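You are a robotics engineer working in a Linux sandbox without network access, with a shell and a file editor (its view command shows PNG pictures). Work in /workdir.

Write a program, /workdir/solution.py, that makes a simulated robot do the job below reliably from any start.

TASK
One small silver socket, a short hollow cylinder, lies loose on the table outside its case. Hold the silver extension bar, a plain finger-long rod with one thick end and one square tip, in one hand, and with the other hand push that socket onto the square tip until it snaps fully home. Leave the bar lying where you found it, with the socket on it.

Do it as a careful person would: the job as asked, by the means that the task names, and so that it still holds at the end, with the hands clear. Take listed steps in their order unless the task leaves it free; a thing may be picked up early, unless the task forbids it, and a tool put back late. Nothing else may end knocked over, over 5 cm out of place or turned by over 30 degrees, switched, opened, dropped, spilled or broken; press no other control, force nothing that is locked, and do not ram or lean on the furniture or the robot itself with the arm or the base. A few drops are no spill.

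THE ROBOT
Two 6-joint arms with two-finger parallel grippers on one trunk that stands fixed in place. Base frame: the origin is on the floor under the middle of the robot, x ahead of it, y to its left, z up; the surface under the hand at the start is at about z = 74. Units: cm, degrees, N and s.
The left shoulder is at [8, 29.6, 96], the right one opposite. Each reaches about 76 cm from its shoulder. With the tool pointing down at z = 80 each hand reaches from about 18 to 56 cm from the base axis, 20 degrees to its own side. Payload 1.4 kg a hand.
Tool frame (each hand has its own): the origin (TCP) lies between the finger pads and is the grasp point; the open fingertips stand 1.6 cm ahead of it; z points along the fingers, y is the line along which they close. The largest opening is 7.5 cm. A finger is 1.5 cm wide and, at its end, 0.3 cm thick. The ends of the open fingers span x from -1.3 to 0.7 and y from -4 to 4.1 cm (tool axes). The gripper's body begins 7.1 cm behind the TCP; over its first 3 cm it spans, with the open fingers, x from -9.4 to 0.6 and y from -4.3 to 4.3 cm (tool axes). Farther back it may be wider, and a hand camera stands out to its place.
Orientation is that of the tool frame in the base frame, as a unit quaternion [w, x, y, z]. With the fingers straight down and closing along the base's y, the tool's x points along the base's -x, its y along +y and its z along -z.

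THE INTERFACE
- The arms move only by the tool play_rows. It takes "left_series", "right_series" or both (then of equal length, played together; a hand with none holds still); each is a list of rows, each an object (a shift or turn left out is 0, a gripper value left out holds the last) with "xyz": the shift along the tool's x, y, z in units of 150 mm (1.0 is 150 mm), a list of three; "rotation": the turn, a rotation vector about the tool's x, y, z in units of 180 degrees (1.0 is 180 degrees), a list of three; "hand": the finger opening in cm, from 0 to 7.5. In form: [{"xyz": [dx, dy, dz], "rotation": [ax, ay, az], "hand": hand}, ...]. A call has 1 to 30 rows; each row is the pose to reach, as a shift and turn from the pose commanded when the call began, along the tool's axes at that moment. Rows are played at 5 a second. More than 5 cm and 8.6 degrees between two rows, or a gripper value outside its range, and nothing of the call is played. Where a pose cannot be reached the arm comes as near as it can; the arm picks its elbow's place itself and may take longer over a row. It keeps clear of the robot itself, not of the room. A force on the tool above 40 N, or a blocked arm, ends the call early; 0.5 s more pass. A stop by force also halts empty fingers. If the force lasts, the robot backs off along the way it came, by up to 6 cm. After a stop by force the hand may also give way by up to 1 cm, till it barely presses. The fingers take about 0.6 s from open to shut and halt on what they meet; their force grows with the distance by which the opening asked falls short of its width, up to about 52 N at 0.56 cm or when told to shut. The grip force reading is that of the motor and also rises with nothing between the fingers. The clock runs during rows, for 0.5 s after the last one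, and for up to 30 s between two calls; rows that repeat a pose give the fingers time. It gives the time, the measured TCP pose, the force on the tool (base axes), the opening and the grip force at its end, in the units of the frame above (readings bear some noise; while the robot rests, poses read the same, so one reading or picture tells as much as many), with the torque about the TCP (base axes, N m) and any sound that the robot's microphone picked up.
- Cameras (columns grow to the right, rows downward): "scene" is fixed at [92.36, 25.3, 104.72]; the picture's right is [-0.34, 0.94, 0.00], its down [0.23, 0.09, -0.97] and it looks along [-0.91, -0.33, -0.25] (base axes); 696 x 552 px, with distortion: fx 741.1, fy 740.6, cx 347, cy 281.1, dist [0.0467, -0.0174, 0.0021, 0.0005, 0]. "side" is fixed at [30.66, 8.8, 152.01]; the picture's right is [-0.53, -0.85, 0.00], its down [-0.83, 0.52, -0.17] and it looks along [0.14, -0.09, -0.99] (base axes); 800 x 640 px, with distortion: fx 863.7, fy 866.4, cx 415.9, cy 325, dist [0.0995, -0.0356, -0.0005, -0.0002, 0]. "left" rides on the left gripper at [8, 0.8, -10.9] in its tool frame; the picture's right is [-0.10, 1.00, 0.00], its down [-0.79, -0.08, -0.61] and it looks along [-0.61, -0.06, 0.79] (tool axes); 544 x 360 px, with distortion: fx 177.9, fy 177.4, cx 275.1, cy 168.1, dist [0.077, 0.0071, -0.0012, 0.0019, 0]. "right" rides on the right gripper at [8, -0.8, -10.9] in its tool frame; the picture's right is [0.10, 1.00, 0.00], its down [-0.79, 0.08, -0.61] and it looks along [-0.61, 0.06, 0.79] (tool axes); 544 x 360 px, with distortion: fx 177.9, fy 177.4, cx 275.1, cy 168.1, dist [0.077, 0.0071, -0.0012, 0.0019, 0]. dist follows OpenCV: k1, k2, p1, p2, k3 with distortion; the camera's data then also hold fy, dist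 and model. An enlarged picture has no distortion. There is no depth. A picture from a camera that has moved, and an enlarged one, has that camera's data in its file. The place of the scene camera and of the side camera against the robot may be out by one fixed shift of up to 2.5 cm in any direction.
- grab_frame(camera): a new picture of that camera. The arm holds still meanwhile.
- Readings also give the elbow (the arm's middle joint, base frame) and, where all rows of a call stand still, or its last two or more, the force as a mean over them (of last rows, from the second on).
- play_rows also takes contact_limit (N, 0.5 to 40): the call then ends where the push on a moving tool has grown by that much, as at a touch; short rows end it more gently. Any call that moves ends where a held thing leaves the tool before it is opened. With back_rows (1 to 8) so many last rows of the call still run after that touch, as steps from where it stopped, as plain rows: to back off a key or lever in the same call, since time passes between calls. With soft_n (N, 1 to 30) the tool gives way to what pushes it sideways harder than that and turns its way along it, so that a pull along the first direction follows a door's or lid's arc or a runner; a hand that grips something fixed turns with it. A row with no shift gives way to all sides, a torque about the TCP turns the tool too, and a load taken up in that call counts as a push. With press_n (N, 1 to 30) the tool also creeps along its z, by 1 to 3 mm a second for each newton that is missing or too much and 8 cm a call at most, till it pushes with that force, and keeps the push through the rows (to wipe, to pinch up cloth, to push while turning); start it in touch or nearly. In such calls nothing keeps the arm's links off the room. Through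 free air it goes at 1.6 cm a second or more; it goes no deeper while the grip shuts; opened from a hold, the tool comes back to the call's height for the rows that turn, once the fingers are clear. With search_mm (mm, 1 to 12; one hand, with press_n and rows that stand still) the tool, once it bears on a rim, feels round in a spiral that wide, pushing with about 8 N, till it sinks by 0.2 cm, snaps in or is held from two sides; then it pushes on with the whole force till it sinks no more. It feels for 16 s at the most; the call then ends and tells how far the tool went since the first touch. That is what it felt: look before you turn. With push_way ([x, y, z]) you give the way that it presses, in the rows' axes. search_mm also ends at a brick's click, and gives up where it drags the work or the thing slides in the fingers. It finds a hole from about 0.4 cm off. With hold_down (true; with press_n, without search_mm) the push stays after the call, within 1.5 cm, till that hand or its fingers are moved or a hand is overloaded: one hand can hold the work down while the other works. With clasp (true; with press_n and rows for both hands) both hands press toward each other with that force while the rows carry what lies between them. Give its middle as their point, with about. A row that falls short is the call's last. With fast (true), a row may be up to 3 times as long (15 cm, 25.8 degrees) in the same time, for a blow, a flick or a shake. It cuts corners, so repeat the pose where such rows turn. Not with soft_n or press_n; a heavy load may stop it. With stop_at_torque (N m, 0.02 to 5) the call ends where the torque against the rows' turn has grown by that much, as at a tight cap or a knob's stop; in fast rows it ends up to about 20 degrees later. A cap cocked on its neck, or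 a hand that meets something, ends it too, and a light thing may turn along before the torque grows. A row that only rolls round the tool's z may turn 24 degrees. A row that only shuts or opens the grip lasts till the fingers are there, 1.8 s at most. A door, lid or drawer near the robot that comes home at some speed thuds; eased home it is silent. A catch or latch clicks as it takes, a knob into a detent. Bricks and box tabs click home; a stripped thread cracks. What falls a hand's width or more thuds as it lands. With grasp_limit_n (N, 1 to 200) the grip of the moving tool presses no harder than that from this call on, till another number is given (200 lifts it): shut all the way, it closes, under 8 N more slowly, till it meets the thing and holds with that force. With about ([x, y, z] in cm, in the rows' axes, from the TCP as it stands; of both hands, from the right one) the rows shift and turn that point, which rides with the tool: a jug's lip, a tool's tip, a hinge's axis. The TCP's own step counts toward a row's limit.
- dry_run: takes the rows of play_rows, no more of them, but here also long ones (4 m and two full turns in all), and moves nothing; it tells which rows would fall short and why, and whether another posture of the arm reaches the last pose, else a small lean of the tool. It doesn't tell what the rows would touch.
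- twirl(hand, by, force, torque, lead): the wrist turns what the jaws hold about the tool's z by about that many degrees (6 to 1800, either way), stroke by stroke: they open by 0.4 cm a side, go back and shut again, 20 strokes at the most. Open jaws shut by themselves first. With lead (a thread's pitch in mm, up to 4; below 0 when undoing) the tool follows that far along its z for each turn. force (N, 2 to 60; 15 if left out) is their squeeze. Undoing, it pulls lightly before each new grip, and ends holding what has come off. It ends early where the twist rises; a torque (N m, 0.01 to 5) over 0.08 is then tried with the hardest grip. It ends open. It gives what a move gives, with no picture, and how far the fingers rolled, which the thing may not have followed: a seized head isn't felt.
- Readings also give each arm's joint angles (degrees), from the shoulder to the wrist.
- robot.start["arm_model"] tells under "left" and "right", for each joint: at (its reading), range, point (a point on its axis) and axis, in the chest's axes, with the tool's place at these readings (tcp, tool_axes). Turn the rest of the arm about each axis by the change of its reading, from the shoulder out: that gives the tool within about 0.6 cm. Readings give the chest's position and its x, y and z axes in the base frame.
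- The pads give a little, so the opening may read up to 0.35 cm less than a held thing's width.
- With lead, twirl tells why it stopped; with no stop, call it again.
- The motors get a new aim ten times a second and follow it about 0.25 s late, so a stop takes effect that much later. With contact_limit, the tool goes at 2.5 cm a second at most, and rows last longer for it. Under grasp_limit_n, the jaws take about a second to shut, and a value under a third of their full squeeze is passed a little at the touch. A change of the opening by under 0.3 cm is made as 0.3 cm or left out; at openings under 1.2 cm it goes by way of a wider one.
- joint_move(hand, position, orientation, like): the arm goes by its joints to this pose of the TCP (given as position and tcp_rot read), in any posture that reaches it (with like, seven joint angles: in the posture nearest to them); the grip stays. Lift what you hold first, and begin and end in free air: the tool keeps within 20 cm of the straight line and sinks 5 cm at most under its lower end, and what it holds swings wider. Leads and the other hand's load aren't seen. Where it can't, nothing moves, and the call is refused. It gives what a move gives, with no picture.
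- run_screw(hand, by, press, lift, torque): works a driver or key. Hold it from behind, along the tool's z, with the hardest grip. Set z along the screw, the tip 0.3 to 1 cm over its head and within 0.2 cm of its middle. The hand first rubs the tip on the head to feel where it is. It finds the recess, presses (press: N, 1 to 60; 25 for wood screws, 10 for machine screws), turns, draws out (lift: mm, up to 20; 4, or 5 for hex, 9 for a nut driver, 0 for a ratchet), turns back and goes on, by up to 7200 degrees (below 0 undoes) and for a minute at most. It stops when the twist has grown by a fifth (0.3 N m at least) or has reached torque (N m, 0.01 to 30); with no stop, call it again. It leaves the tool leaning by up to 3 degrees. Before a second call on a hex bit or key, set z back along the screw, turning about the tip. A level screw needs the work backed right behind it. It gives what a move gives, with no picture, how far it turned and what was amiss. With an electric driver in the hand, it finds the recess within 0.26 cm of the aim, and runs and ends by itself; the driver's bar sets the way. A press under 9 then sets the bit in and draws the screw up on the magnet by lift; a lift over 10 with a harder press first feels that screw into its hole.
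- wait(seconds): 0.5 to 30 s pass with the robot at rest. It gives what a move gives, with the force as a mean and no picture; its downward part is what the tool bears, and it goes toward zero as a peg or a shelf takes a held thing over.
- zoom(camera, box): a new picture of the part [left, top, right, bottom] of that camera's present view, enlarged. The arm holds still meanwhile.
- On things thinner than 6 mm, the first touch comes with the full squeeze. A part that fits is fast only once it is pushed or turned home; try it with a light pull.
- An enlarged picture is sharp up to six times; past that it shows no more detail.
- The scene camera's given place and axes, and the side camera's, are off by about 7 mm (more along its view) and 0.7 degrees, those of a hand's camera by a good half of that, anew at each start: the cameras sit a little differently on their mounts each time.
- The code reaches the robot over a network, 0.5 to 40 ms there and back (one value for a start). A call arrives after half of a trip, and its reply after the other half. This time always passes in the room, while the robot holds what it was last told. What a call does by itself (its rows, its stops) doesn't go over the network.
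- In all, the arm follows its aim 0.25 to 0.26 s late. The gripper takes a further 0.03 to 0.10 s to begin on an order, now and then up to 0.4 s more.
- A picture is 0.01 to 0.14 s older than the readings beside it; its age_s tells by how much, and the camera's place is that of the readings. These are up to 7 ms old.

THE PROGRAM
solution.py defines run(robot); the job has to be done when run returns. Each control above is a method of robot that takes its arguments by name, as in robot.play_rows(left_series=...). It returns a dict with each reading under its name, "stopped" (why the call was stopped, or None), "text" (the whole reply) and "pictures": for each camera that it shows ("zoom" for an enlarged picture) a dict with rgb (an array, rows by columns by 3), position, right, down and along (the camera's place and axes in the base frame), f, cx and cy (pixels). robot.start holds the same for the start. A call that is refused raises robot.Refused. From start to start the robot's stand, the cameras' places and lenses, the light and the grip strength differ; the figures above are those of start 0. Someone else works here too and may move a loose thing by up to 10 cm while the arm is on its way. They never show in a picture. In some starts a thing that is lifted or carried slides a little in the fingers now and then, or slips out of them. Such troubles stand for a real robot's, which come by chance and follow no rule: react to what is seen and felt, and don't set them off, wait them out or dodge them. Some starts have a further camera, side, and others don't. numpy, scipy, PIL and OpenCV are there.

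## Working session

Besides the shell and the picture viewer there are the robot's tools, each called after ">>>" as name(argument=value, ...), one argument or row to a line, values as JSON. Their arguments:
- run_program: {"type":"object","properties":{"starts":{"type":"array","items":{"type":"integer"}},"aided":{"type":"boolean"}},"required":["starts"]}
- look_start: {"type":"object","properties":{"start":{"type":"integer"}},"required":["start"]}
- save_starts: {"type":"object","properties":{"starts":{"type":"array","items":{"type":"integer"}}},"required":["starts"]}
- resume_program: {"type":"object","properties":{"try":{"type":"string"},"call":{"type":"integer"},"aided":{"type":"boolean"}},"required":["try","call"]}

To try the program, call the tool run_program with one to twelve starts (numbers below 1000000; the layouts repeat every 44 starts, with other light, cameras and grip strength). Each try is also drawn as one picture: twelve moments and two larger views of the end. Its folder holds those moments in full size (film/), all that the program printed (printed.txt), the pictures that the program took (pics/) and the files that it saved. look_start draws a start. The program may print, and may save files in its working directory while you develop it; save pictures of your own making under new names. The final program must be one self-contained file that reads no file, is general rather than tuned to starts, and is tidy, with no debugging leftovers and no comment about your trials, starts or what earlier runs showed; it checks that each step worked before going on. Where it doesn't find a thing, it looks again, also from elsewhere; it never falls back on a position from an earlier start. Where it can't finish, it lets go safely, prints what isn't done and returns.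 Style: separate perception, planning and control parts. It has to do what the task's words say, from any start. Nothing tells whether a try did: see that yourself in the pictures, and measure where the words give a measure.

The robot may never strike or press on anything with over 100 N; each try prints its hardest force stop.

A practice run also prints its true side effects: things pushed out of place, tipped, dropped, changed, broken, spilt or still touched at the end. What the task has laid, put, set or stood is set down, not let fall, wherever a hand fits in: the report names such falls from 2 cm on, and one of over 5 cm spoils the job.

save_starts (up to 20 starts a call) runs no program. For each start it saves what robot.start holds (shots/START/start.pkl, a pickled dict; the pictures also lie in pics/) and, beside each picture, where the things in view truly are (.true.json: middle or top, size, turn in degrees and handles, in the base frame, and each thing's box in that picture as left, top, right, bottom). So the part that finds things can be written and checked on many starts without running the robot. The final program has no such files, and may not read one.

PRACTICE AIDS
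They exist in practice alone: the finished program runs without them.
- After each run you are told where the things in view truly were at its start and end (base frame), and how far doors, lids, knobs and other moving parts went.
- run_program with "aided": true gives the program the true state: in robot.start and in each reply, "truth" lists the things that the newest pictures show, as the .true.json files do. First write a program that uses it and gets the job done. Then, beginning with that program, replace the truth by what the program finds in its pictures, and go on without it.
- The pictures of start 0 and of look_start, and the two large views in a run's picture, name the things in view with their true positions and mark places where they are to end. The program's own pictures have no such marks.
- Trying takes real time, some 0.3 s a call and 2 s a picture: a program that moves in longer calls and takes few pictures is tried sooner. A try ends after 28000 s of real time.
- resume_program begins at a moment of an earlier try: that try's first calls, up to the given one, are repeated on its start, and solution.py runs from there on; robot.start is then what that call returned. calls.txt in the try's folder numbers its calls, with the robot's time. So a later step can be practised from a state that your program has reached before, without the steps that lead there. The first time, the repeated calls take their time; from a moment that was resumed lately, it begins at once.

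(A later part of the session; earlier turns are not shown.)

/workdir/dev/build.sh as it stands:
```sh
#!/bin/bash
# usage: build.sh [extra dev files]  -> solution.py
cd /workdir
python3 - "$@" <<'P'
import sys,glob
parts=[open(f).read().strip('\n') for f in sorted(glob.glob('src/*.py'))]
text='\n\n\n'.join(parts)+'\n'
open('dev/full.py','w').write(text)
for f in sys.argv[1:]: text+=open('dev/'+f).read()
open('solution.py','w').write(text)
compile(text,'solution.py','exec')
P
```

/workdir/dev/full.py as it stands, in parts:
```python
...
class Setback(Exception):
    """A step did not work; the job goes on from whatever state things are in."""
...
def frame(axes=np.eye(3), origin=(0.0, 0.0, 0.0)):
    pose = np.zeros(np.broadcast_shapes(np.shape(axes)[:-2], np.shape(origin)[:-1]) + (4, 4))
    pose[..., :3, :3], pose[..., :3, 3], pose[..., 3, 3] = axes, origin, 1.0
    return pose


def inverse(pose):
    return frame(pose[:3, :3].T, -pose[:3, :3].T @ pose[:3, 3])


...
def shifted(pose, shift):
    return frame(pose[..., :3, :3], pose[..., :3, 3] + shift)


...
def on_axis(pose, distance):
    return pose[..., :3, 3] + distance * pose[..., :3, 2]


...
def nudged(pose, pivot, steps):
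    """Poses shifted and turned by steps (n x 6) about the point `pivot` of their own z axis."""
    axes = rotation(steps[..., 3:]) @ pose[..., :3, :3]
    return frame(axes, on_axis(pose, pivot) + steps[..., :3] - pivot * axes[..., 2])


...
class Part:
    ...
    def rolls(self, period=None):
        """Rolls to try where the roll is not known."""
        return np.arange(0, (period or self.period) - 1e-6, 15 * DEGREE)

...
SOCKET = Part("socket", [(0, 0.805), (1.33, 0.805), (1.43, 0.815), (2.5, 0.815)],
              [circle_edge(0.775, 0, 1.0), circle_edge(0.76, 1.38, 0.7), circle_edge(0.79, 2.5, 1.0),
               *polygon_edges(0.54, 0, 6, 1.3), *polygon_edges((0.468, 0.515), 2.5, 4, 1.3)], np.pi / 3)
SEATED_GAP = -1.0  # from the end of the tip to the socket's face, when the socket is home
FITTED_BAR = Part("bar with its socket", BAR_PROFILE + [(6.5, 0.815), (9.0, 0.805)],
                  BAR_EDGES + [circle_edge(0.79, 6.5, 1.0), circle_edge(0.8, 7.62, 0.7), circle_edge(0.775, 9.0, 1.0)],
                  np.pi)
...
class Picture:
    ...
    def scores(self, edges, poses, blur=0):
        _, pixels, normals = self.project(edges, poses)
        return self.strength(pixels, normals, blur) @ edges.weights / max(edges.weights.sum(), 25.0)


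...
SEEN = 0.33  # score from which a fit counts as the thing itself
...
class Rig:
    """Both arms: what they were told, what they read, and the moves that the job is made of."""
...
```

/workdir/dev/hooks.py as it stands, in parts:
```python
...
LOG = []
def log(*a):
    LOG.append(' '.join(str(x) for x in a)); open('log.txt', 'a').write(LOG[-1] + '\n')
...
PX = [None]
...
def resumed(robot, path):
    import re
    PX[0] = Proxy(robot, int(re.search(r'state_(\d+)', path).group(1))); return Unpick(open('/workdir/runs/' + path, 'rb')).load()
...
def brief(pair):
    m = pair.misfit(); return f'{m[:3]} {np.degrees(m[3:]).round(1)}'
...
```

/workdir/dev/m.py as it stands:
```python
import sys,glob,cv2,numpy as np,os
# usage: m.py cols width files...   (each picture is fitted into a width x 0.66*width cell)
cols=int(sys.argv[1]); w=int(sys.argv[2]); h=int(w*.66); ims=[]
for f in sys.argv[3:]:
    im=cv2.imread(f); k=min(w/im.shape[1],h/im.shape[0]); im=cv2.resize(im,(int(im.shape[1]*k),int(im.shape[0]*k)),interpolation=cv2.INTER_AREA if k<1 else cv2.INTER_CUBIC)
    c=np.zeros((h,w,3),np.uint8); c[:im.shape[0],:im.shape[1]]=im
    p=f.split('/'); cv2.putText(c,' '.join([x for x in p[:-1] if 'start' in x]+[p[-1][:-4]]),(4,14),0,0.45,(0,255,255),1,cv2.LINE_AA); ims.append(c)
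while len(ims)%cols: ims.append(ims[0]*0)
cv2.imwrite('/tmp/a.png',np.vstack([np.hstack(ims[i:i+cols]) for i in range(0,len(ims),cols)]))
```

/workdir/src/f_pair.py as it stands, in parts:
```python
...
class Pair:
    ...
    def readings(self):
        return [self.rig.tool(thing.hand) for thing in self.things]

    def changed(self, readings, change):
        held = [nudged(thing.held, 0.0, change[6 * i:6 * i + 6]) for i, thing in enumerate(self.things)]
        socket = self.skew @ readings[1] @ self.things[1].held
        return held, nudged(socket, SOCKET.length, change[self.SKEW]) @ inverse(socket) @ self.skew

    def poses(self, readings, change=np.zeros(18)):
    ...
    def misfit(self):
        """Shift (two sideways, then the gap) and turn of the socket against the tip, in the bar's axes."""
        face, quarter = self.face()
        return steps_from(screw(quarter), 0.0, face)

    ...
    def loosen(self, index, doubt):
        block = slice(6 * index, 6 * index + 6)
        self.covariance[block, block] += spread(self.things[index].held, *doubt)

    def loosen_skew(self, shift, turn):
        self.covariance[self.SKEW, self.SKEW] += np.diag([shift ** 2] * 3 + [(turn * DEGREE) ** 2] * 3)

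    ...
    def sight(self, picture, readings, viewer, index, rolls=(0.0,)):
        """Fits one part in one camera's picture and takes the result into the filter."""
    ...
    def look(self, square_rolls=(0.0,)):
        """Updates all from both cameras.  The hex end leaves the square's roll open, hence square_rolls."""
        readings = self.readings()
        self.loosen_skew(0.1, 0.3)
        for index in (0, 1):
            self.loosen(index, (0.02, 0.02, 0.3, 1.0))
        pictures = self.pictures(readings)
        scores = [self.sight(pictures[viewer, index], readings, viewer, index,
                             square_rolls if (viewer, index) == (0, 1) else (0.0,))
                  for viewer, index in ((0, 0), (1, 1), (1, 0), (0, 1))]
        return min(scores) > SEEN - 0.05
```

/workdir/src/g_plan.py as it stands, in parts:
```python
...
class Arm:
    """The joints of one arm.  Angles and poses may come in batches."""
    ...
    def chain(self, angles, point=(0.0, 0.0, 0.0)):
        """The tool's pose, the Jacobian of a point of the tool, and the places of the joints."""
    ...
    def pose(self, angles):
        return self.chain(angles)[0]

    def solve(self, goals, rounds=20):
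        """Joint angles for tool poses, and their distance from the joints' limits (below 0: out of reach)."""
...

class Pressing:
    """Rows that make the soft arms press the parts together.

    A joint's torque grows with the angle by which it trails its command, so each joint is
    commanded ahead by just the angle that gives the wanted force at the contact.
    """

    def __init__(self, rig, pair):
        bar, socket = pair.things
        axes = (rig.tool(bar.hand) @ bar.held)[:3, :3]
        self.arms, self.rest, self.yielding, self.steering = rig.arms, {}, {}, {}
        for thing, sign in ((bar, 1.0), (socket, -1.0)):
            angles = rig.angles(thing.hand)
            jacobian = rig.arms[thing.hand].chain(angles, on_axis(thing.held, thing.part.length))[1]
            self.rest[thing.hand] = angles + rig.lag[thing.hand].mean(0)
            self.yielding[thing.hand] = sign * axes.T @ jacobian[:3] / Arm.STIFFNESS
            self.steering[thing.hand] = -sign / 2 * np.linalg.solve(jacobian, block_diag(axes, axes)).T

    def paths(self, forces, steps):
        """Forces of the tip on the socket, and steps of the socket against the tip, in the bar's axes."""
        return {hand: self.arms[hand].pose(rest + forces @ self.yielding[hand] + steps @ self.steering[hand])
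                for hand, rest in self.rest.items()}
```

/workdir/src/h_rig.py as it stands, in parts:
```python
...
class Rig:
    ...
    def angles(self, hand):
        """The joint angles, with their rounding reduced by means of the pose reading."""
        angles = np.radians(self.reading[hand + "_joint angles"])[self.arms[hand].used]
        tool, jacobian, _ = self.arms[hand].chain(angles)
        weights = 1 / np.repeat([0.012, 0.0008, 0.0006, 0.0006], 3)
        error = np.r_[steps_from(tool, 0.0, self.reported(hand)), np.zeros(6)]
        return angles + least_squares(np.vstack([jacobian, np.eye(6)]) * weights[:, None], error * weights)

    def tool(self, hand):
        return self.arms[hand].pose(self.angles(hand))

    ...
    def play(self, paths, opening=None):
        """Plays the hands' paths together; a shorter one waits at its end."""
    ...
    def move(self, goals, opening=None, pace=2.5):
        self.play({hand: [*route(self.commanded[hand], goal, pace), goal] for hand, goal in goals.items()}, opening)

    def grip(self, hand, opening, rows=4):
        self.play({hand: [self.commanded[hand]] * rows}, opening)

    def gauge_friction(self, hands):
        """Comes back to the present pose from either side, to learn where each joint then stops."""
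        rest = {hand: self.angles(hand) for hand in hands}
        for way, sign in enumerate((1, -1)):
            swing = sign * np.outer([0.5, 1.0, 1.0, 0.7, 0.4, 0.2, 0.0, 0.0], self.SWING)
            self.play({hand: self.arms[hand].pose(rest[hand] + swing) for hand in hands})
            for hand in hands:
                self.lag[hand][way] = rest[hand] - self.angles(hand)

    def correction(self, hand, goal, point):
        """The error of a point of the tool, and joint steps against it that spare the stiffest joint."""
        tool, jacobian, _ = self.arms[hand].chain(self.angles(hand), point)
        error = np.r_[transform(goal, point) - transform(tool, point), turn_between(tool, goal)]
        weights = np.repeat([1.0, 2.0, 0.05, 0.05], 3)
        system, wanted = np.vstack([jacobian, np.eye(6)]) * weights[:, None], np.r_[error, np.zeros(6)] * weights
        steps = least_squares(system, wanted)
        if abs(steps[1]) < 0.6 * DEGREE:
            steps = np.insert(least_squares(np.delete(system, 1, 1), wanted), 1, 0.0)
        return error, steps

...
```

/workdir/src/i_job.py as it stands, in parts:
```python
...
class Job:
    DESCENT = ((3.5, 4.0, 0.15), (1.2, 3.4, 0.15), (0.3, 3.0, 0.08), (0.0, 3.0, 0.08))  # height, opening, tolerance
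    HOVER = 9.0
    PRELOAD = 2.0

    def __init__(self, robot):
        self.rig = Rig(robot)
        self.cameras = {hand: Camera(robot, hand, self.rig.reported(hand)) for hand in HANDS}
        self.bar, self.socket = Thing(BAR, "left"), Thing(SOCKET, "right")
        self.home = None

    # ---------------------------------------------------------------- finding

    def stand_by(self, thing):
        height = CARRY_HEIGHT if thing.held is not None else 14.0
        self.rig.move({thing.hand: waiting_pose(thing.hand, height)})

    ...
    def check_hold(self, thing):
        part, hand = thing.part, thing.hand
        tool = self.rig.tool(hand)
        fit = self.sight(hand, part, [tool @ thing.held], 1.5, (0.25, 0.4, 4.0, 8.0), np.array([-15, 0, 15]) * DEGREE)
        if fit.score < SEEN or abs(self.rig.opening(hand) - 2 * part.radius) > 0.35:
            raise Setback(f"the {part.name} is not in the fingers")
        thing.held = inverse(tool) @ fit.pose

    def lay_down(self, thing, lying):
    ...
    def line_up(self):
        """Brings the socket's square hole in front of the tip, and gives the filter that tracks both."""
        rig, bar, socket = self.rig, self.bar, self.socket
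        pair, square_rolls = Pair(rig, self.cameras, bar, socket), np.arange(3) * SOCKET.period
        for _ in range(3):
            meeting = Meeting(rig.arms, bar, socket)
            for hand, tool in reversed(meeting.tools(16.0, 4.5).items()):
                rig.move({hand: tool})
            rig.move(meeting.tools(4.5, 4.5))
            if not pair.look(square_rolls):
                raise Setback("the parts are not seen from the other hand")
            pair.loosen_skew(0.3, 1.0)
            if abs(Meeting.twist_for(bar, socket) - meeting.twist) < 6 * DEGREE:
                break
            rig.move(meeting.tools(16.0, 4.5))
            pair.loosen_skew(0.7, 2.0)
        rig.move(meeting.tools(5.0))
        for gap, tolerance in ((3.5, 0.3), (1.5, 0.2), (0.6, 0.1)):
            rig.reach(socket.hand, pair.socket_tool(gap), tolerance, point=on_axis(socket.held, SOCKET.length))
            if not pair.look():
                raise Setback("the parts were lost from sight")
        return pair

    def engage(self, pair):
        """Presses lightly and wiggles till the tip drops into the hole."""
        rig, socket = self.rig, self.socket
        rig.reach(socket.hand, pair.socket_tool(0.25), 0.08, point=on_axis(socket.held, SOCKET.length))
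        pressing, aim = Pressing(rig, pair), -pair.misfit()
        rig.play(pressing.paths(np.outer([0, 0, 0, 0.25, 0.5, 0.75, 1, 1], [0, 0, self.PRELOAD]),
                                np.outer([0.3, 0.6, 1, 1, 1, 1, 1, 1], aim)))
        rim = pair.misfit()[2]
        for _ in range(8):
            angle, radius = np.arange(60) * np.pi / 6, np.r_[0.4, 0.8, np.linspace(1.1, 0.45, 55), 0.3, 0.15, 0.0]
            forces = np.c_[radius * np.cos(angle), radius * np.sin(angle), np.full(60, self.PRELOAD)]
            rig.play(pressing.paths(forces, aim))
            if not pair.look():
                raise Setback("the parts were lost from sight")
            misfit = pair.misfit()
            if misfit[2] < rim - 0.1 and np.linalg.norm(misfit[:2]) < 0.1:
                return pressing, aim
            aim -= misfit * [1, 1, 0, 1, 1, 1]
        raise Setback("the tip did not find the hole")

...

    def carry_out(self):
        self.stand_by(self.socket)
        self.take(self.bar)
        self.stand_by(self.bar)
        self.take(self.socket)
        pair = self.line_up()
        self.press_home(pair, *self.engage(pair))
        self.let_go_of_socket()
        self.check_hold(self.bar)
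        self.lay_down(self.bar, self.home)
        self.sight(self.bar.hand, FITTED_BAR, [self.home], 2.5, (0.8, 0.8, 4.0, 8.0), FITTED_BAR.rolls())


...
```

```bash
cd /workdir; python3 - <<'E'
import re
def sub(f,a,b):
    s=open(f).read(); assert a in s,(f,a[:60]); open(f,'w').write(s.replace(a,b))
sub('src/f_pair.py','''        socket = self.skew @ readings[1] @ self.things[1].held
        return held, nudged(socket, SOCKET.length, change[self.SKEW]) @ inverse(socket) @ self.skew
''','''        face = frame(origin=on_axis(self.skew @ readings[1] @ self.things[1].held, SOCKET.length))
        return held, nudged(face, 0.0, change[self.SKEW]) @ inverse(face) @ self.skew
''')
sub('src/f_pair.py','''        return min(scores) > SEEN - 0.05''','''        return min(*scores[:2], max(scores[2:])) > SEEN''')
s=open('src/g_plan.py').read()
i=s.index('class Pressing:')
s=s[:i]+'''def touch(rows, push=0.0, side=(0.0, 0.0), gap=0.0, offset=0.0, tilt=0.0, roll=0.0):
    """A leg of Pressing: its rows, then the tip's force on the socket and the misfit to aim for at its end."""
    return rows, np.r_[side, push, offset, offset, gap, np.radians([-tilt, tilt, roll])]


class Pressing:
    """Rows that make the soft arms press the parts together.

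    A joint's torque grows with the angle by which it trails its command, so each joint is
    commanded ahead by just the angle that gives the wanted force at the contact.
    """

    def __init__(self, rig, pair):
        bar, socket = pair.things
        axes = (rig.tool(bar.hand) @ bar.held)[:3, :3]
        self.arms, self.rest, self.gains = rig.arms, {}, {}
        self.last, self.trim = np.zeros(9), np.r_[0.0, 0.0, 0.0, -pair.misfit()]
        for thing, sign in ((bar, 1.0), (socket, -1.0)):
            self.rest[thing.hand] = rig.angles(thing.hand)
            jacobian = rig.arms[thing.hand].chain(self.rest[thing.hand], on_axis(thing.held, thing.part.length))[1]
            self.gains[thing.hand] = sign * np.vstack([axes.T @ jacobian[:3] / Arm.STIFFNESS,
                                                       -np.linalg.solve(jacobian, block_diag(axes, axes)).T / 2])

    def paths(self, *legs):
        states = [self.last]
        for rows, end in legs:
            states += list(np.linspace(states[-1], end + self.trim, rows + 1)[1:])
        self.last = states[-1]
        return {hand: self.arms[hand].pose(rest + np.array(states[1:]) @ self.gains[hand])
                for hand, rest in self.rest.items()}
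'''
open('src/g_plan.py','w').write(s)
s=open('src/h_rig.py').read()
i,j=s.index('    def gauge_friction'),s.index('    def correction')
s=s[:i]+s[j:]
s=re.sub(r'    SWING = .*\n','',s)
open('src/h_rig.py','w').write(s)
s=open('src/i_job.py').read()
i,j=s.index('    def engage'),s.index('    def carry_out')
s=s[:i]+'''    def land(self, pair, pressing):
        """Sets the tip down tilted and off centre, so that one of its corners dips into the hole."""
        stance = {"offset": self.OFFSET, "tilt": self.TILT}
        for _ in range(6):
            self.rig.play(pressing.paths(touch(6, gap=1.0, **stance)))
            miss = pair.misfit()[:2] - self.OFFSET
            if np.abs(miss).max() < 0.45:
                self.rig.play(pressing.paths(touch(3, **stance), touch(4, self.PRELOAD, **stance)))
                miss = pair.misfit()[:2] - self.OFFSET
                if np.abs(miss).max() < 0.2:
                    return
            pressing.trim[3:5] -= 0.8 * miss
        raise Setback("the tip could not be set on the socket")

    def engage(self, pair):
        """Slides the dipped corner to the hole's corner, straightens up, and tries whether the tip goes deeper."""
        pressing = Pressing(self.rig, pair)
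        self.land(pair, pressing)
        print('landed', brief(pair))
        sweeps = (((2.3, 0.3), 0.0), ((0.6, 2.3), 0.0), ((2.3, 1.0), 3.0), ((1.0, 2.3), -3.0), ((1.2, 1.2), 0.0))
        self.rig.play(pressing.paths(*[touch(4, self.PRELOAD, side, tilt=self.TILT, roll=roll) for side, roll in sweeps]))
        print('slid', brief(pair))
        if np.abs(pair.misfit()[:2]).max() < 0.4:
            self.rig.play(pressing.paths(touch(10, 3.5, (1.0, 1.0)), touch(3, 5.0), touch(3, 8.0), touch(1, 8.0)))
            pair.loosen_skew(0.25, 0.7)
            if pair.look() and pair.misfit()[2] < -0.25:
                return pressing
        raise Setback("the tip did not find the hole")

    def press_home(self, pair, pressing):
        """Presses till the socket snaps, and tries it with a light pull."""
        for force in (24.0, 30.0):
            self.rig.play(pressing.paths(touch(10, force), touch(4, force), touch(9, self.PRELOAD), touch(2, self.PRELOAD)))
            print('pressed', brief(pair))
            self.rig.play(pressing.paths(touch(3, -3.0), touch(2, -3.0), touch(3)))
            pair.loosen(0, (0.05, 0.2, 1.0, 2.0))
            pair.loosen(1, (0.05, 0.2, 1.0, 2.0))
            pair.loosen_skew(0.25, 0.7)
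            if pair.look() and pair.misfit()[2] < SEATED_GAP + 0.25:
                return
        raise Setback("the socket did not snap home")

    def let_go_of_socket(self):
        rig, hand = self.rig, self.socket.hand
        away = (rig.tool(hand) @ self.socket.held)[:3, 2]
        self.socket.held, self.bar.part = None, FITTED_BAR
        rig.grip(hand, 4.0, 5)
        rig.move({hand: shifted(rig.commanded[hand], -7.0 * away + [0.0, 0.0, 2.0])}, pace=1.5)
        self.stand_by(self.socket)

'''+s[j:]
s=s.replace('self.press_home(pair, *self.engage(pair))','self.press_home(pair, self.engage(pair))')
s=s.replace('    PRELOAD = 2.0\n','    PRELOAD, OFFSET, TILT = 2.5, 0.3, 8.5  # of the tip on the socket\'s face: N, cm and degrees\n')
s=s.replace('((3.5, 0.3), (1.5, 0.2), (0.6, 0.1))','((3.5, 0.3), (1.5, 0.2))')
open('src/i_job.py','w').write(s)
E
cat > dev/x3.py <<'E'
def run(robot):
    self, pair = resumed(robot, '020_start2/state_94_engage.pkl')
    try:
        self.press_home(pair, self.engage(pair))
        self.let_go_of_socket()
        self.check_hold(self.bar)
        self.lay_down(self.bar, self.home)
        self.sight(self.bar.hand, FITTED_BAR, [self.home], 2.5, (0.8, 0.8, 4.0, 8.0), FITTED_BAR.rolls())
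    except Setback as e: print(e)
E
dev/build.sh hooks.py x3.py
```

```text
(no output)
```

>>> resume_program(
  try="020_start2",
  call=94,
)

```text
start 2: the program ran to its end; ended at 123 s after 8 calls; force stops 0; side effects: extension bar was pushed out of place; extension bar is still touched; socket is still touched; picture: runs/024_start2/film.png
truly, at the start (base frame, cm): extension bar middle [53.0, -3.8, 74.7], turned 0.0 degrees; 10 mm socket middle [49.7, -10.0, 74.8], turned -90.0 degrees; 2.1 mm hex key middle [59.8, -24.6, 74.4], turned -170.0 degrees; 3 mm hex key middle [61.7, -20.9, 75.7], turned -74.0 degrees; 2.5 mm hex key middle [61.7, -21.5, 75.7], turned -74.0 degrees; 2.2 mm hex key middle [61.6, -22.0, 75.7], turned -74.0 degrees; 2 mm hex key middle [61.7, -22.2, 75.7], turned -74.0 degrees; 1.5 mm hex key middle [61.8, -22.6, 75.7], turned -74.0 degrees; 1.3 mm hex key middle [61.8, -22.9, 75.7], turned -74.0 degrees; 4 mm hex key middle [60.8, -24.0, 74.2], turned 8.0 degrees; hex key holder middle [63.0, -20.3, 74.9], turned -74.0 degrees; 4.5 mm hex key middle [62.7, -21.6, 75.2], turned -74.0 degrees; 5 mm hex key middle [62.8, -20.9, 75.2], turned -74.0 degrees; 6 mm hex key middle [62.8, -20.0, 75.2], turned -74.0 degrees; 3.5 mm hex key middle [62.8, -22.8, 75.2], turned -74.0 degrees; wall switch middle [53.7, -42.1, 75.6], turned -98.0 degrees
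truly, at the end (base frame, cm): extension bar middle [37.0, 7.8, 78.3], turned 26.0 degrees; 10 mm socket middle [38.0, 2.7, 78.1], turned 24.0 degrees; multimeter dial middle [63.6, 26.0, 77.9], turned to -60.0 degrees (shut -60.0, open 60.0); multimeter middle [65.0, 26.0, 75.7], turned -90.0 degrees; 3 mm hex key middle [61.7, -20.9, 75.7], turned -74.0 degrees; 6 mm hex key middle [62.8, -20.0, 75.2], turned -74.0 degrees; 2.5 mm hex key middle [61.7, -21.5, 75.7], turned -74.0 degrees; 2.2 mm hex key middle [61.6, -22.0, 75.7], turned -74.0 degrees; 5 mm hex key middle [62.8, -20.9, 75.2], turned -74.0 degrees; hex key holder middle [63.0, -20.3, 74.9], turned -74.0 degrees; 2 mm hex key middle [61.7, -22.2, 75.7], turned -74.0 degrees; 2.1 mm hex key middle [59.8, -24.6, 74.4], turned -170.0 degrees; 4.5 mm hex key middle [62.7, -21.6, 75.2], turned -74.0 degrees; 1.5 mm hex key middle [61.8, -22.6, 75.7], turned -74.0 degrees; 1.3 mm hex key middle [61.8, -22.9, 75.7], turned -74.0 degrees; 3.5 mm hex key middle [62.8, -22.8, 75.2], turned -74.0 degrees
truly, parts that move: multimeter dial turns from -60 (shut) to 60 (open) degrees: -60 at the start, -60 to -60 on the way, -60 at the end
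the tip could not be set on the socket
```

```bash
cd /workdir; cat >> dev/hooks.py <<'E'
CUR = [None]
_pressing_init = Pressing.__init__
def _pi(self, rig, pair): _pressing_init(self, rig, pair); CUR[0] = (self, pair); self.fresh = False; log('  pressing from', brief(pair))
Pressing.__init__ = _pi
_paths = Pressing.paths
def _pp(self, *legs): self.fresh = True; self.legs = legs; return _paths(self, *legs)
Pressing.paths = _pp
_play = Rig.play
def _pl(self, *a, **k):
    _play(self, *a, **k)
    if CUR[0] and CUR[0][0].fresh:
        pr, pair = CUR[0]; pr.fresh = False
        log(f'  press #{PX[0].calls} F {pr.last[:3]} trim {pr.trim[3:6]} -> {brief(pair)}')
Rig.play = _pl
E
sed -i "/print('landed'/d;/print('slid'/d;/print('pressed'/d" src/i_job.py; cat >> dev/x3.py <<'E'
    print('\n'.join(l for l in LOG if not l.startswith('  fit')))
E
dev/build.sh hooks.py x3.py
```

```text
(no output)
```

>>> resume_program(
  try="020_start2",
  call=94,
)

```text
start 2: the program ran to its end; ended at 123 s after 8 calls; force stops 0; side effects: extension bar was pushed out of place; extension bar is still touched; socket is still touched; picture: runs/025_start2/film.png
truly, at the start (base frame, cm): extension bar middle [53.0, -3.8, 74.7], turned 0.0 degrees; 10 mm socket middle [49.7, -10.0, 74.8], turned -90.0 degrees; 2.1 mm hex key middle [59.8, -24.6, 74.4], turned -170.0 degrees; 3 mm hex key middle [61.7, -20.9, 75.7], turned -74.0 degrees; 2.5 mm hex key middle [61.7, -21.5, 75.7], turned -74.0 degrees; 2.2 mm hex key middle [61.6, -22.0, 75.7], turned -74.0 degrees; 2 mm hex key middle [61.7, -22.2, 75.7], turned -74.0 degrees; 1.5 mm hex key middle [61.8, -22.6, 75.7], turned -74.0 degrees; 1.3 mm hex key middle [61.8, -22.9, 75.7], turned -74.0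 degrees; 4 mm hex key middle [60.8, -24.0, 74.2], turned 8.0 degrees; hex key holder middle [63.0, -20.3, 74.9], turned -74.0 degrees; 4.5 mm hex key middle [62.7, -21.6, 75.2], turned -74.0 degrees; 5 mm hex key middle [62.8, -20.9, 75.2], turned -74.0 degrees; 6 mm hex key middle [62.8, -20.0, 75.2], turned -74.0 degrees; 3.5 mm hex key middle [62.8, -22.8, 75.2], turned -74.0 degrees; wall switch middle [53.7, -42.1, 75.6], turned -98.0 degrees
truly, at the end (base frame, cm): extension bar middle [37.0, 7.7, 78.3], turned 26.0 degrees; 10 mm socket middle [38.0, 2.7, 78.1], turned 24.0 degrees; multimeter dial middle [63.6, 26.0, 77.9], turned to -60.0 degrees (shut -60.0, open 60.0); multimeter middle [65.0, 26.0, 75.7], turned -90.0 degrees; 3 mm hex key middle [61.7, -20.9, 75.7], turned -74.0 degrees; 6 mm hex key middle [62.8, -20.0, 75.2], turned -74.0 degrees; 2.5 mm hex key middle [61.7, -21.5, 75.7], turned -74.0 degrees; 2.2 mm hex key middle [61.6, -22.0, 75.7], turned -74.0 degrees; 5 mm hex key middle [62.8, -20.9, 75.2], turned -74.0 degrees; hex key holder middle [63.0, -20.3, 74.9], turned -74.0 degrees; 2 mm hex key middle [61.7, -22.2, 75.7], turned -74.0 degrees; 2.1 mm hex key middle [59.8, -24.6, 74.4], turned -170.0 degrees; 4.5 mm hex key middle [62.7, -21.6, 75.2], turned -74.0 degrees; 1.5 mm hex key middle [61.8, -22.6, 75.7], turned -74.0 degrees; 1.3 mm hex key middle [61.8, -22.9, 75.7], turned -74.0 degrees; 3.5 mm hex key middle [62.8, -22.8, 75.2], turned -74.0 degrees
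truly, parts that move: multimeter dial turns from -60 (shut) to 60 (open) degrees: -60 at the start, -60 to -60 on the way, -60 at the end
the tip could not be set on the socket
engage #94 t=0 []
  pressing from [ 0.08 -0.03  0.44] [-0.7  0.5 -1.1]
  press #95 F [0. 0. 0.] trim [-0.08  0.03 -0.44] -> [-0.4  -0.2   1.66] [-8.2  8.4 -1.2]
  press #96 F [0. 0. 0.] trim [ 0.48  0.43 -0.44] -> [-0.19  0.2   1.55] [-8.5  8.7 -1.5]
  press #97 F [0. 0. 0.] trim [ 0.87  0.51 -0.44] -> [0.2  0.35 1.38] [-8.3  8.7 -1.5]
  press #98 F [0.  0.  2.5] trim [ 0.87  0.51 -0.44] -> [ 0.47  0.55 -0.15] [-7.3  9.1 -1.2]
  press #99 F [0. 0. 0.] trim [ 0.73  0.31 -0.44] -> [0.98 0.51 0.83] [-8.3  9.1 -0.6]
  press #100 F [0. 0. 0.] trim [ 0.19  0.14 -0.44] -> [0.82 0.46 1.07] [-8.5  9.3 -0.3]
  press #101 F [0. 0. 0.] trim [-0.23  0.01 -0.44] -> [0.46 0.41 1.24] [-8.5  9.3 -0.3]
  press #102 F [0.  0.  2.5] trim [-0.23  0.01 -0.44] -> [-0.35  0.42  0.09] [-7.7  9.2 -1. ]
```

```bash
cd /workdir; python3 - <<'E'
def sub(f,a,b):
    s=open(f).read(); assert a in s,(f,a[:60]); open(f,'w').write(s.replace(a,b))
s=open('src/i_job.py').read()
i,j=s.index('        for _ in range(6):\n            self.rig.play(pressing.paths(touch(6, gap=1.0'),s.index('        raise Setback("the tip could not be set')
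s=s[:i]+'''        for _ in range(7):
            self.rig.play(pressing.paths(touch(6, gap=1.5, **stance), touch(5, **stance), touch(4, self.PRELOAD, **stance)))
            miss = pair.misfit()[:2] - self.OFFSET
            if np.abs(miss).max() < 0.22:
                return
            pressing.trim[3:5] -= 0.85 * miss
'''+s[j:]
s=s.replace('2.5, 0.3, 8.5','2.5, 0.32, 8.5')
open('src/i_job.py','w').write(s)
E
dev/build.sh hooks.py x3.py
```

```text
(no output)
```

>>> resume_program(
  try="020_start2",
  call=94,
)

```text
start 2: the program ran to its end; ended at 140 s after 14 calls; force stops 0; side effects: extension bar was pushed out of place; extension bar is still touched; socket is still touched; picture: runs/026_start2/film.png
truly, at the start (base frame, cm): extension bar middle [53.0, -3.8, 74.7], turned 0.0 degrees; 10 mm socket middle [49.7, -10.0, 74.8], turned -90.0 degrees; 2.1 mm hex key middle [59.8, -24.6, 74.4], turned -170.0 degrees; 3 mm hex key middle [61.7, -20.9, 75.7], turned -74.0 degrees; 2.5 mm hex key middle [61.7, -21.5, 75.7], turned -74.0 degrees; 2.2 mm hex key middle [61.6, -22.0, 75.7], turned -74.0 degrees; 2 mm hex key middle [61.7, -22.2, 75.7], turned -74.0 degrees; 1.5 mm hex key middle [61.8, -22.6, 75.7], turned -74.0 degrees; 1.3 mm hex key middle [61.8, -22.9, 75.7], turned -74.0 degrees; 4 mm hex key middle [60.8, -24.0, 74.2], turned 8.0 degrees; hex key holder middle [63.0, -20.3, 74.9], turned -74.0 degrees; 4.5 mm hex key middle [62.7, -21.6, 75.2], turned -74.0 degrees; 5 mm hex key middle [62.8, -20.9, 75.2], turned -74.0 degrees; 6 mm hex key middle [62.8, -20.0, 75.2], turned -74.0 degrees; 3.5 mm hex key middle [62.8, -22.8, 75.2], turned -74.0 degrees; wall switch middle [53.7, -42.1, 75.6], turned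 -98.0 degrees
truly, at the end (base frame, cm): extension bar middle [36.8, 6.9, 78.0], turned 16.0 degrees; 10 mm socket middle [38.0, 3.2, 78.0], turned 19.0 degrees; multimeter dial middle [63.6, 26.0, 77.9], turned to -60.0 degrees (shut -60.0, open 60.0); 3 mm hex key middle [61.7, -20.9, 75.7], turned -74.0 degrees; multimeter middle [65.0, 26.0, 75.7], turned -90.0 degrees; 6 mm hex key middle [62.8, -20.0, 75.2], turned -74.0 degrees; 2.5 mm hex key middle [61.7, -21.5, 75.7], turned -74.0 degrees; 2.2 mm hex key middle [61.6, -22.0, 75.7], turned -74.0 degrees; 5 mm hex key middle [62.8, -20.9, 75.2], turned -74.0 degrees; hex key holder middle [63.0, -20.3, 74.9], turned -74.0 degrees; 2 mm hex key middle [61.7, -22.2, 75.7], turned -74.0 degrees; 2.1 mm hex key middle [59.8, -24.6, 74.4], turned -170.0 degrees; 4.5 mm hex key middle [62.7, -21.6, 75.2], turned -74.0 degrees; 1.5 mm hex key middle [61.8, -22.6, 75.7], turned -74.0 degrees; 1.3 mm hex key middle [61.8, -22.9, 75.7], turned -74.0 degrees; 3.5 mm hex key middle [62.8, -22.8, 75.2], turned -74.0 degrees
truly, parts that move: multimeter dial turns from -60 (shut) to 60 (open) degrees: -60 at the start, -60 to -60 on the way, -60 at the end
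the socket did not snap home
engage #94 t=0 []
  pressing from [ 0.08 -0.03  0.44] [-0.7  0.5 -1.1]
  press #95 F [0.  0.  2.5] trim [-0.08  0.03 -0.44] -> [-0.29  0.11  0.1 ] [-7.5  9.1 -1. ]
  press #96 F [0.  0.  2.5] trim [ 0.44  0.21 -0.44] -> [ 0.23  0.52 -0.12] [-7.2  9.1 -1. ]
  press #97 F [1.2 1.2 2.5] trim [ 0.44  0.21 -0.44] -> [-0.07  0.1  -0.3 ] [-7.   8.7 -1.5]
  press #98 F [0. 0. 8.] trim [ 0.44  0.21 -0.44] -> [ 0.    0.15 -0.91] [ 1.7  0.1 -0.6]
 look #100 True [ 0.    0.15 -0.91] [ 1.7  0.1 -0.6] -> [-0.18 -0.21 -0.95] [ 1.6 -0.2 -0.4]
press_home #100 t=124.2 []
#101 t=130.2 None ['heard: snap']
  press #101 F [0.  0.  2.5] trim [ 0.44  0.21 -0.44] -> [-0.21 -0.18 -1.21] [ 2.4 -0.7 -0.3]
  press #102 F [0. 0. 0.] trim [ 0.44  0.21 -0.44] -> [-0.21 -0.19 -0.81] [ 1.5 -0.9 -0.1]
 look #104 True [-0.21 -0.19 -0.81] [ 1.5 -0.9 -0.1] -> [-0.14 -0.   -0.74] [ 2.7 -1.   0.1]
  press #105 F [0.  0.  2.5] trim [ 0.44  0.21 -0.44] -> [-0.18  0.04 -1.1 ] [ 3.6 -0.9 -0.2]
  press #106 F [0. 0. 0.] trim [ 0.44  0.21 -0.44] -> [-0.11 -0.03 -0.7 ] [ 2.8 -0.9 -0. ]
 look #108 True [-0.11 -0.03 -0.7 ] [ 2.8 -0.9 -0. ] -> [-0.27 -0.03 -0.51] [ 3.7 -2.4  1.7]
```

```bash
cd /workdir; grep -v press runs/026_start2/log.txt | cut -c1-120; python3 dev/m.py 2 760 runs/026_start2/o*.jpg
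```

```text
engage #94 t=0 []
  fit #99 bar 0.60 roll 0 d [ 0.    0.   -0.01] [-0.1 -0.2 -0.1]
  fit #99 bar 0.60 roll 0 d [ 0.01  0.   -0.04] [-1.9  0.1 -0.3]
  fit #100 socket 0.56 roll 0 d [ 0.  0. -0.] [-0.2  0.  -0.2]
  fit #100 socket 0.60 roll 0 d [ 0.    0.01 -0.07] [-1.5  1.5 -0.2]
  fit #100 bar 0.38 roll 0 d [-0.19  0.31 -0.15] [-0.4  0.3 -0.2]
  fit #99 socket 0.24 roll 0 d [ 0.02 -0.04 -0.04] [ 0.2  0.2 -0.1]
 look #100 True [ 0.    0.15 -0.91] [ 1.7  0.1 -0.6] -> [-0.18 -0.21 -0.95] [ 1.6 -0.2 -0.4]
#101 t=130.2 None ['heard: snap']
  fit #103 bar 0.54 roll 0 d [-0.   -0.    0.01] [-0.2 -0.1 -0.1]
  fit #103 bar 0.56 roll 0 d [ 0.    0.05 -0.45] [-4.6  2.1  0.7]
  fit #104 socket 0.57 roll 0 d [-0.   -0.    0.06] [-0.2  0.1 -0.4]
  fit #104 socket 0.60 roll 0 d [ 0.   -0.01  0.1 ] [-0.1  0.6 -1. ]
  fit #104 bar 0.32 roll 0 d [ 0.08 -0.14  0.13] [ 1.2  0.2 -0.2]
  fit #103 socket 0.46 roll 0 d [0.02 0.05 0.04] [-0.2 -0.2  0.1]
 look #104 True [-0.21 -0.19 -0.81] [ 1.5 -0.9 -0.1] -> [-0.14 -0.   -0.74] [ 2.7 -1.   0.1]
  fit #107 bar 0.59 roll 0 d [-0.01  0.    0.  ] [ 0.1 -0.1 -0.4]
  fit #107 bar 0.61 roll 0 d [-0.01 -0.    0.02] [ 0.1 -0.2 -0.5]
  fit #108 socket 0.59 roll 0 d [-0.   -0.    0.04] [-0.1 -0.1 -0.6]
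  fit #108 socket 0.60 roll 0 d [-0.    0.    0.05] [ 0.3 -1.  -1.9]
  fit #108 bar 0.37 roll 0 d [-0.21 -0.02 -0.04] [ 0.4  1.6 -0.2]
  fit #107 socket 0.44 roll 0 d [0.04 0.12 0.2 ] [0.2 0.4 0.4]
 look #108 True [-0.11 -0.03 -0.7 ] [ 2.8 -0.9 -0. ] -> [-0.27 -0.03 -0.51] [ 3.7 -2.4  1.7]
```

View /tmp/a.png

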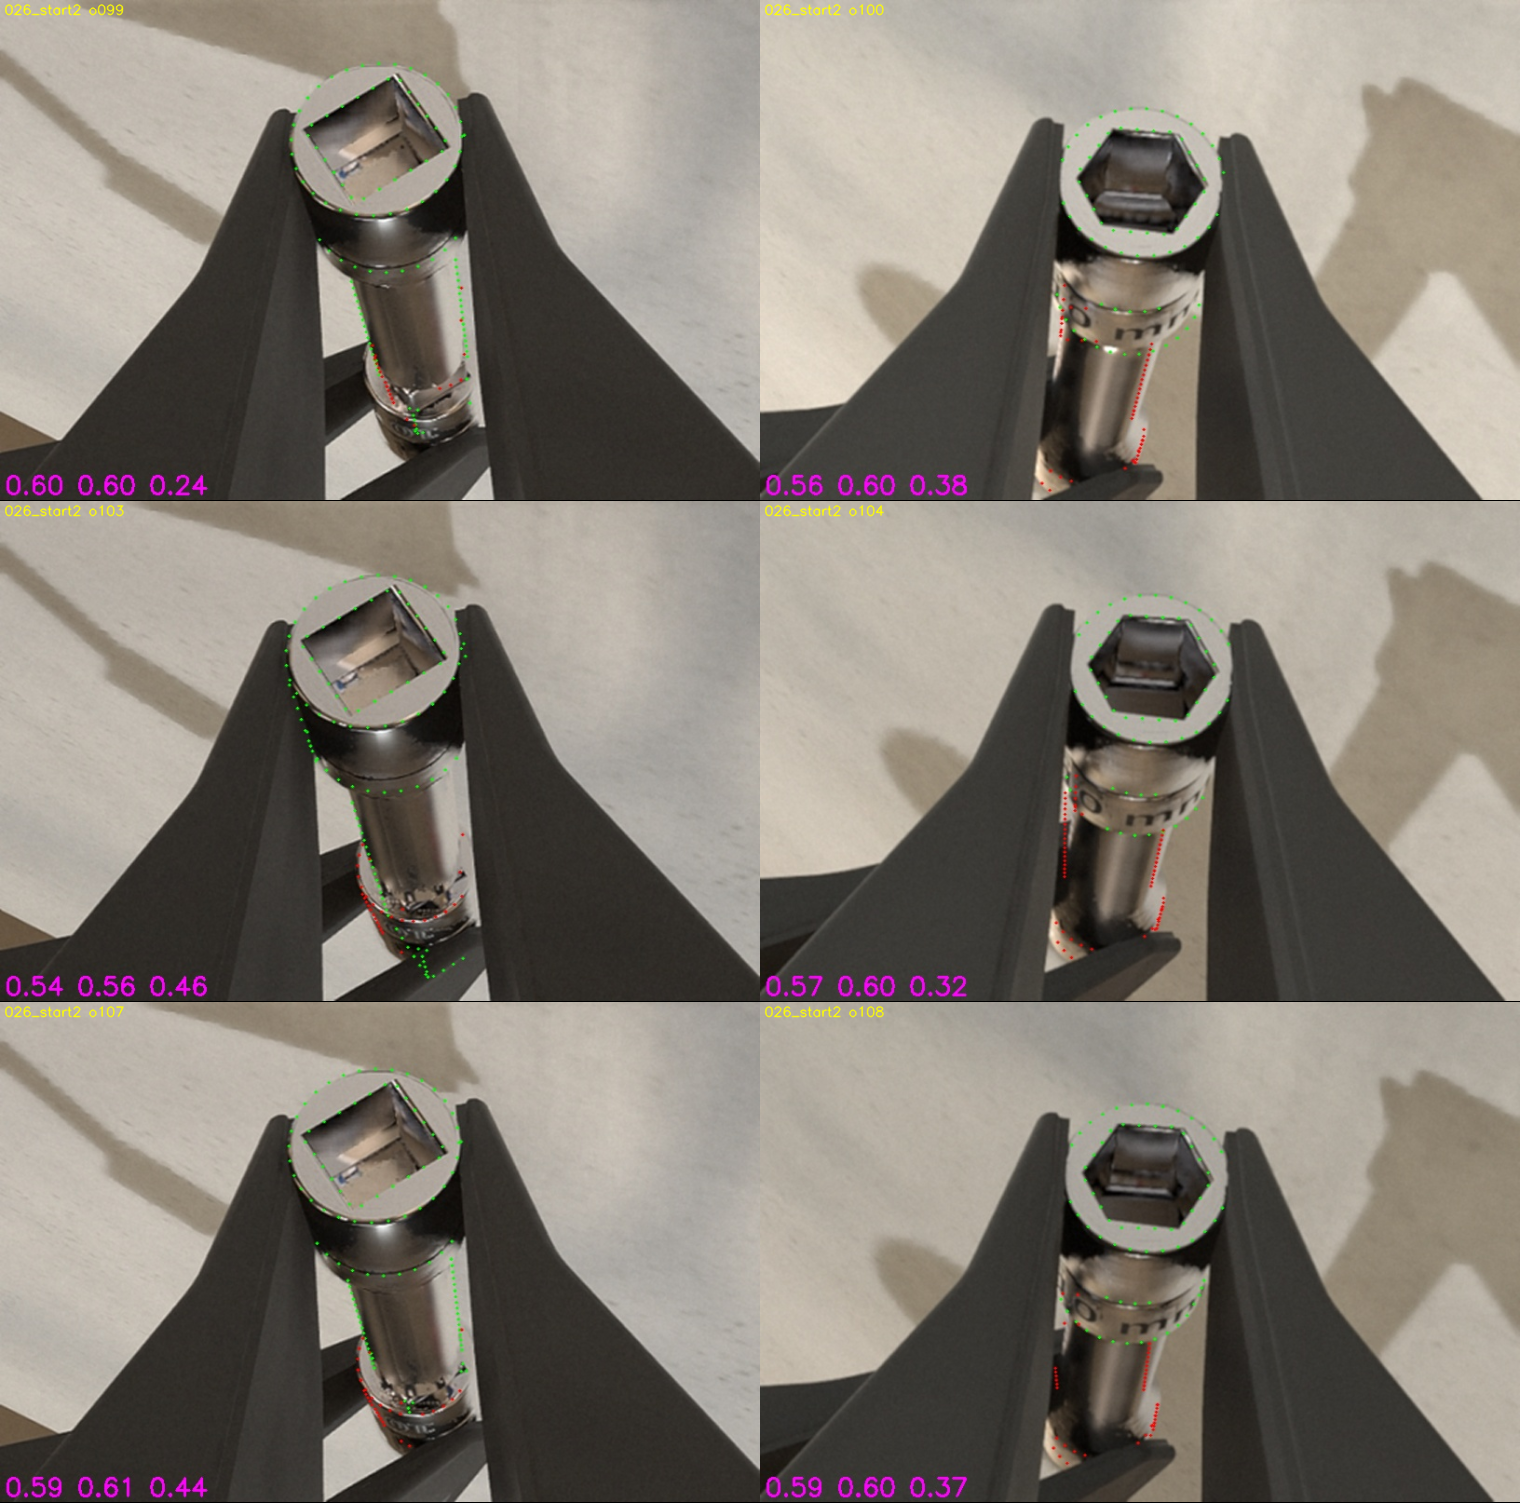

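```bash
cd /workdir; python3 - <<'E'
s=open('src/i_job.py').read()
i,j=s.index('    def engage'),s.index('    def let_go_of_socket')
s=s[:i]+'''    def engage(self, pair):
        """Slides the dipped corner to the hole's corner, straightens up, and tries whether the tip goes deeper."""
        pressing = Pressing(self.rig, pair)
        self.land(pair, pressing)
        rim = pair.misfit()[2]
        sweeps = (((2.3, 0.3), 0.0), ((0.6, 2.3), 0.0), ((2.3, 1.0), 3.0), ((1.0, 2.3), -3.0), ((1.2, 1.2), 0.0))
        self.rig.play(pressing.paths(*[touch(4, self.PRELOAD, side, tilt=self.TILT, roll=roll) for side, roll in sweeps]))
        if np.abs(pair.misfit()[:2]).max() < 0.4:
            self.rig.play(pressing.paths(touch(10, 3.5, (1.0, 1.0)), touch(3, 5.0), touch(3, 8.0), touch(1, 8.0)))
            if pair.misfit()[2] < rim - 0.5 and np.abs(pair.misfit()[:2]).max() < 0.45:
                return pressing
        raise Setback("the tip did not find the hole")

    def press_home(self, pair, pressing):
        """Presses till the socket snaps, and tries it with a light pull."""
        for force in (24.0, 30.0):
            self.rig.play(pressing.paths(touch(10, force), touch(4, force), touch(9, self.PRELOAD), touch(2, self.PRELOAD)))
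            snapped, pressed = "snap" in self.rig.reading["text"], pair.misfit()[2]
            self.rig.play(pressing.paths(touch(4, -4.0), touch(1, -4.0)))
            fast = pair.misfit()[2] < pressed + 1.3
            if not fast:
                raise Setback("the socket did not snap home")
            if snapped:
                break
        self.rig.play(pressing.paths(touch(4, 1.0), touch(2)))

'''+s[j:]
open('src/i_job.py','w').write(s)
E
dev/build.sh hooks.py x3.py
```

```text
(no output)
```

>>> resume_program(
  try="020_start2",
  call=94,
)

```text
start 2: the program ran to its end; ended at 161 s after 26 calls; force stops 0; side effects: none; picture: runs/027_start2/film.png
truly, at the start (base frame, cm): extension bar middle [53.0, -3.8, 74.7], turned 0.0 degrees; 10 mm socket middle [49.7, -10.0, 74.8], turned -90.0 degrees; 2.1 mm hex key middle [59.8, -24.6, 74.4], turned -170.0 degrees; 3 mm hex key middle [61.7, -20.9, 75.7], turned -74.0 degrees; 2.5 mm hex key middle [61.7, -21.5, 75.7], turned -74.0 degrees; 2.2 mm hex key middle [61.6, -22.0, 75.7], turned -74.0 degrees; 2 mm hex key middle [61.7, -22.2, 75.7], turned -74.0 degrees; 1.5 mm hex key middle [61.8, -22.6, 75.7], turned -74.0 degrees; 1.3 mm hex key middle [61.8, -22.9, 75.7], turned -74.0 degrees; 4 mm hex key middle [60.8, -24.0, 74.2], turned 8.0 degrees; hex key holder middle [63.0, -20.3, 74.9], turned -74.0 degrees; 4.5 mm hex key middle [62.7, -21.6, 75.2], turned -74.0 degrees; 5 mm hex key middle [62.8, -20.9, 75.2], turned -74.0 degrees; 6 mm hex key middle [62.8, -20.0, 75.2], turned -74.0 degrees; 3.5 mm hex key middle [62.8, -22.8, 75.2], turned -74.0 degrees; wall switch middle [53.7, -42.1, 75.6], turned -98.0 degrees
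truly, at the end (base frame, cm): extension bar middle [53.1, -4.0, 74.8], turned -1.0 degrees; 10 mm socket middle [53.0, -7.9, 74.8], turned 1.0 degrees; 6 mm hex key middle [62.8, -20.0, 75.2], turned -74.0 degrees; 3 mm hex key middle [61.7, -20.9, 75.7], turned -74.0 degrees; 2.5 mm hex key middle [61.7, -21.5, 75.7], turned -74.0 degrees; 5 mm hex key middle [62.8, -20.9, 75.2], turned -74.0 degrees; hex key holder middle [63.0, -20.3, 74.9], turned -74.0 degrees; 2.2 mm hex key middle [61.6, -22.0, 75.7], turned -74.0 degrees; 4.5 mm hex key middle [62.7, -21.6, 75.2], turned -74.0 degrees; 2 mm hex key middle [61.7, -22.2, 75.7], turned -74.0 degrees; 1.5 mm hex key middle [61.8, -22.6, 75.7], turned -74.0 degrees; 1.3 mm hex key middle [61.8, -22.9, 75.7], turned -74.0 degrees; 3.5 mm hex key middle [62.8, -22.8, 75.2], turned -74.0 degrees; 2.1 mm hex key middle [59.8, -24.6, 74.4], turned -170.0 degrees; 4 mm hex key middle [60.8, -24.0, 74.2], turned 8.0 degrees; wall switch toggle middle [52.3, -41.4, 75.6], turned to -26.0 degrees (shut -26.0, open 26.0)
truly, parts that move: multimeter dial turns from -60 (shut) to 60 (open) degrees: -60 at the start, -60 to -60 on the way, -60 at the end; wall switch toggle turns from -26 (shut) to 26 (open) degrees: -26 at the start, -26 to -26 on the way, -26 at the end
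engage #94 t=0 []
  pressing from [ 0.08 -0.03  0.44] [-0.7  0.5 -1.1]
  press #95 F [0.  0.  2.5] trim [-0.08  0.03 -0.44] -> [-0.29  0.11  0.1 ] [-7.5  9.1 -1. ]
  press #96 F [0.  0.  2.5] trim [ 0.44  0.21 -0.44] -> [ 0.27  0.44 -0.14] [-7.5  9.3 -1. ]
  press #97 F [1.2 1.2 2.5] trim [ 0.44  0.21 -0.44] -> [-0.11  0.06 -0.28] [-7.   8.9 -1.3]
  press #98 F [0. 0. 8.] trim [ 0.44  0.21 -0.44] -> [ 0.05  0.16 -0.92] [ 1.9  0.2 -0.6]
press_home #98 t=124.3 []
#99 t=129.9 None ['heard: snap']
  press #99 F [0.  0.  2.5] trim [ 0.44  0.21 -0.44] -> [-0.03  0.18 -1.16] [ 2.8 -0.6 -0.5]
  press #100 F [ 0.  0. -4.] trim [ 0.44  0.21 -0.44] -> [-0.02  0.17 -0.34] [ 1.  -0.4 -0.5]
  press #101 F [0. 0. 0.] trim [ 0.44  0.21 -0.44] -> [-0.06  0.17 -0.7 ] [ 1.7 -0.6 -0.5]
let_go_of_socket #101 t=133.1 []
lay_down #105 t=141.3 ['bar with its socket']
```

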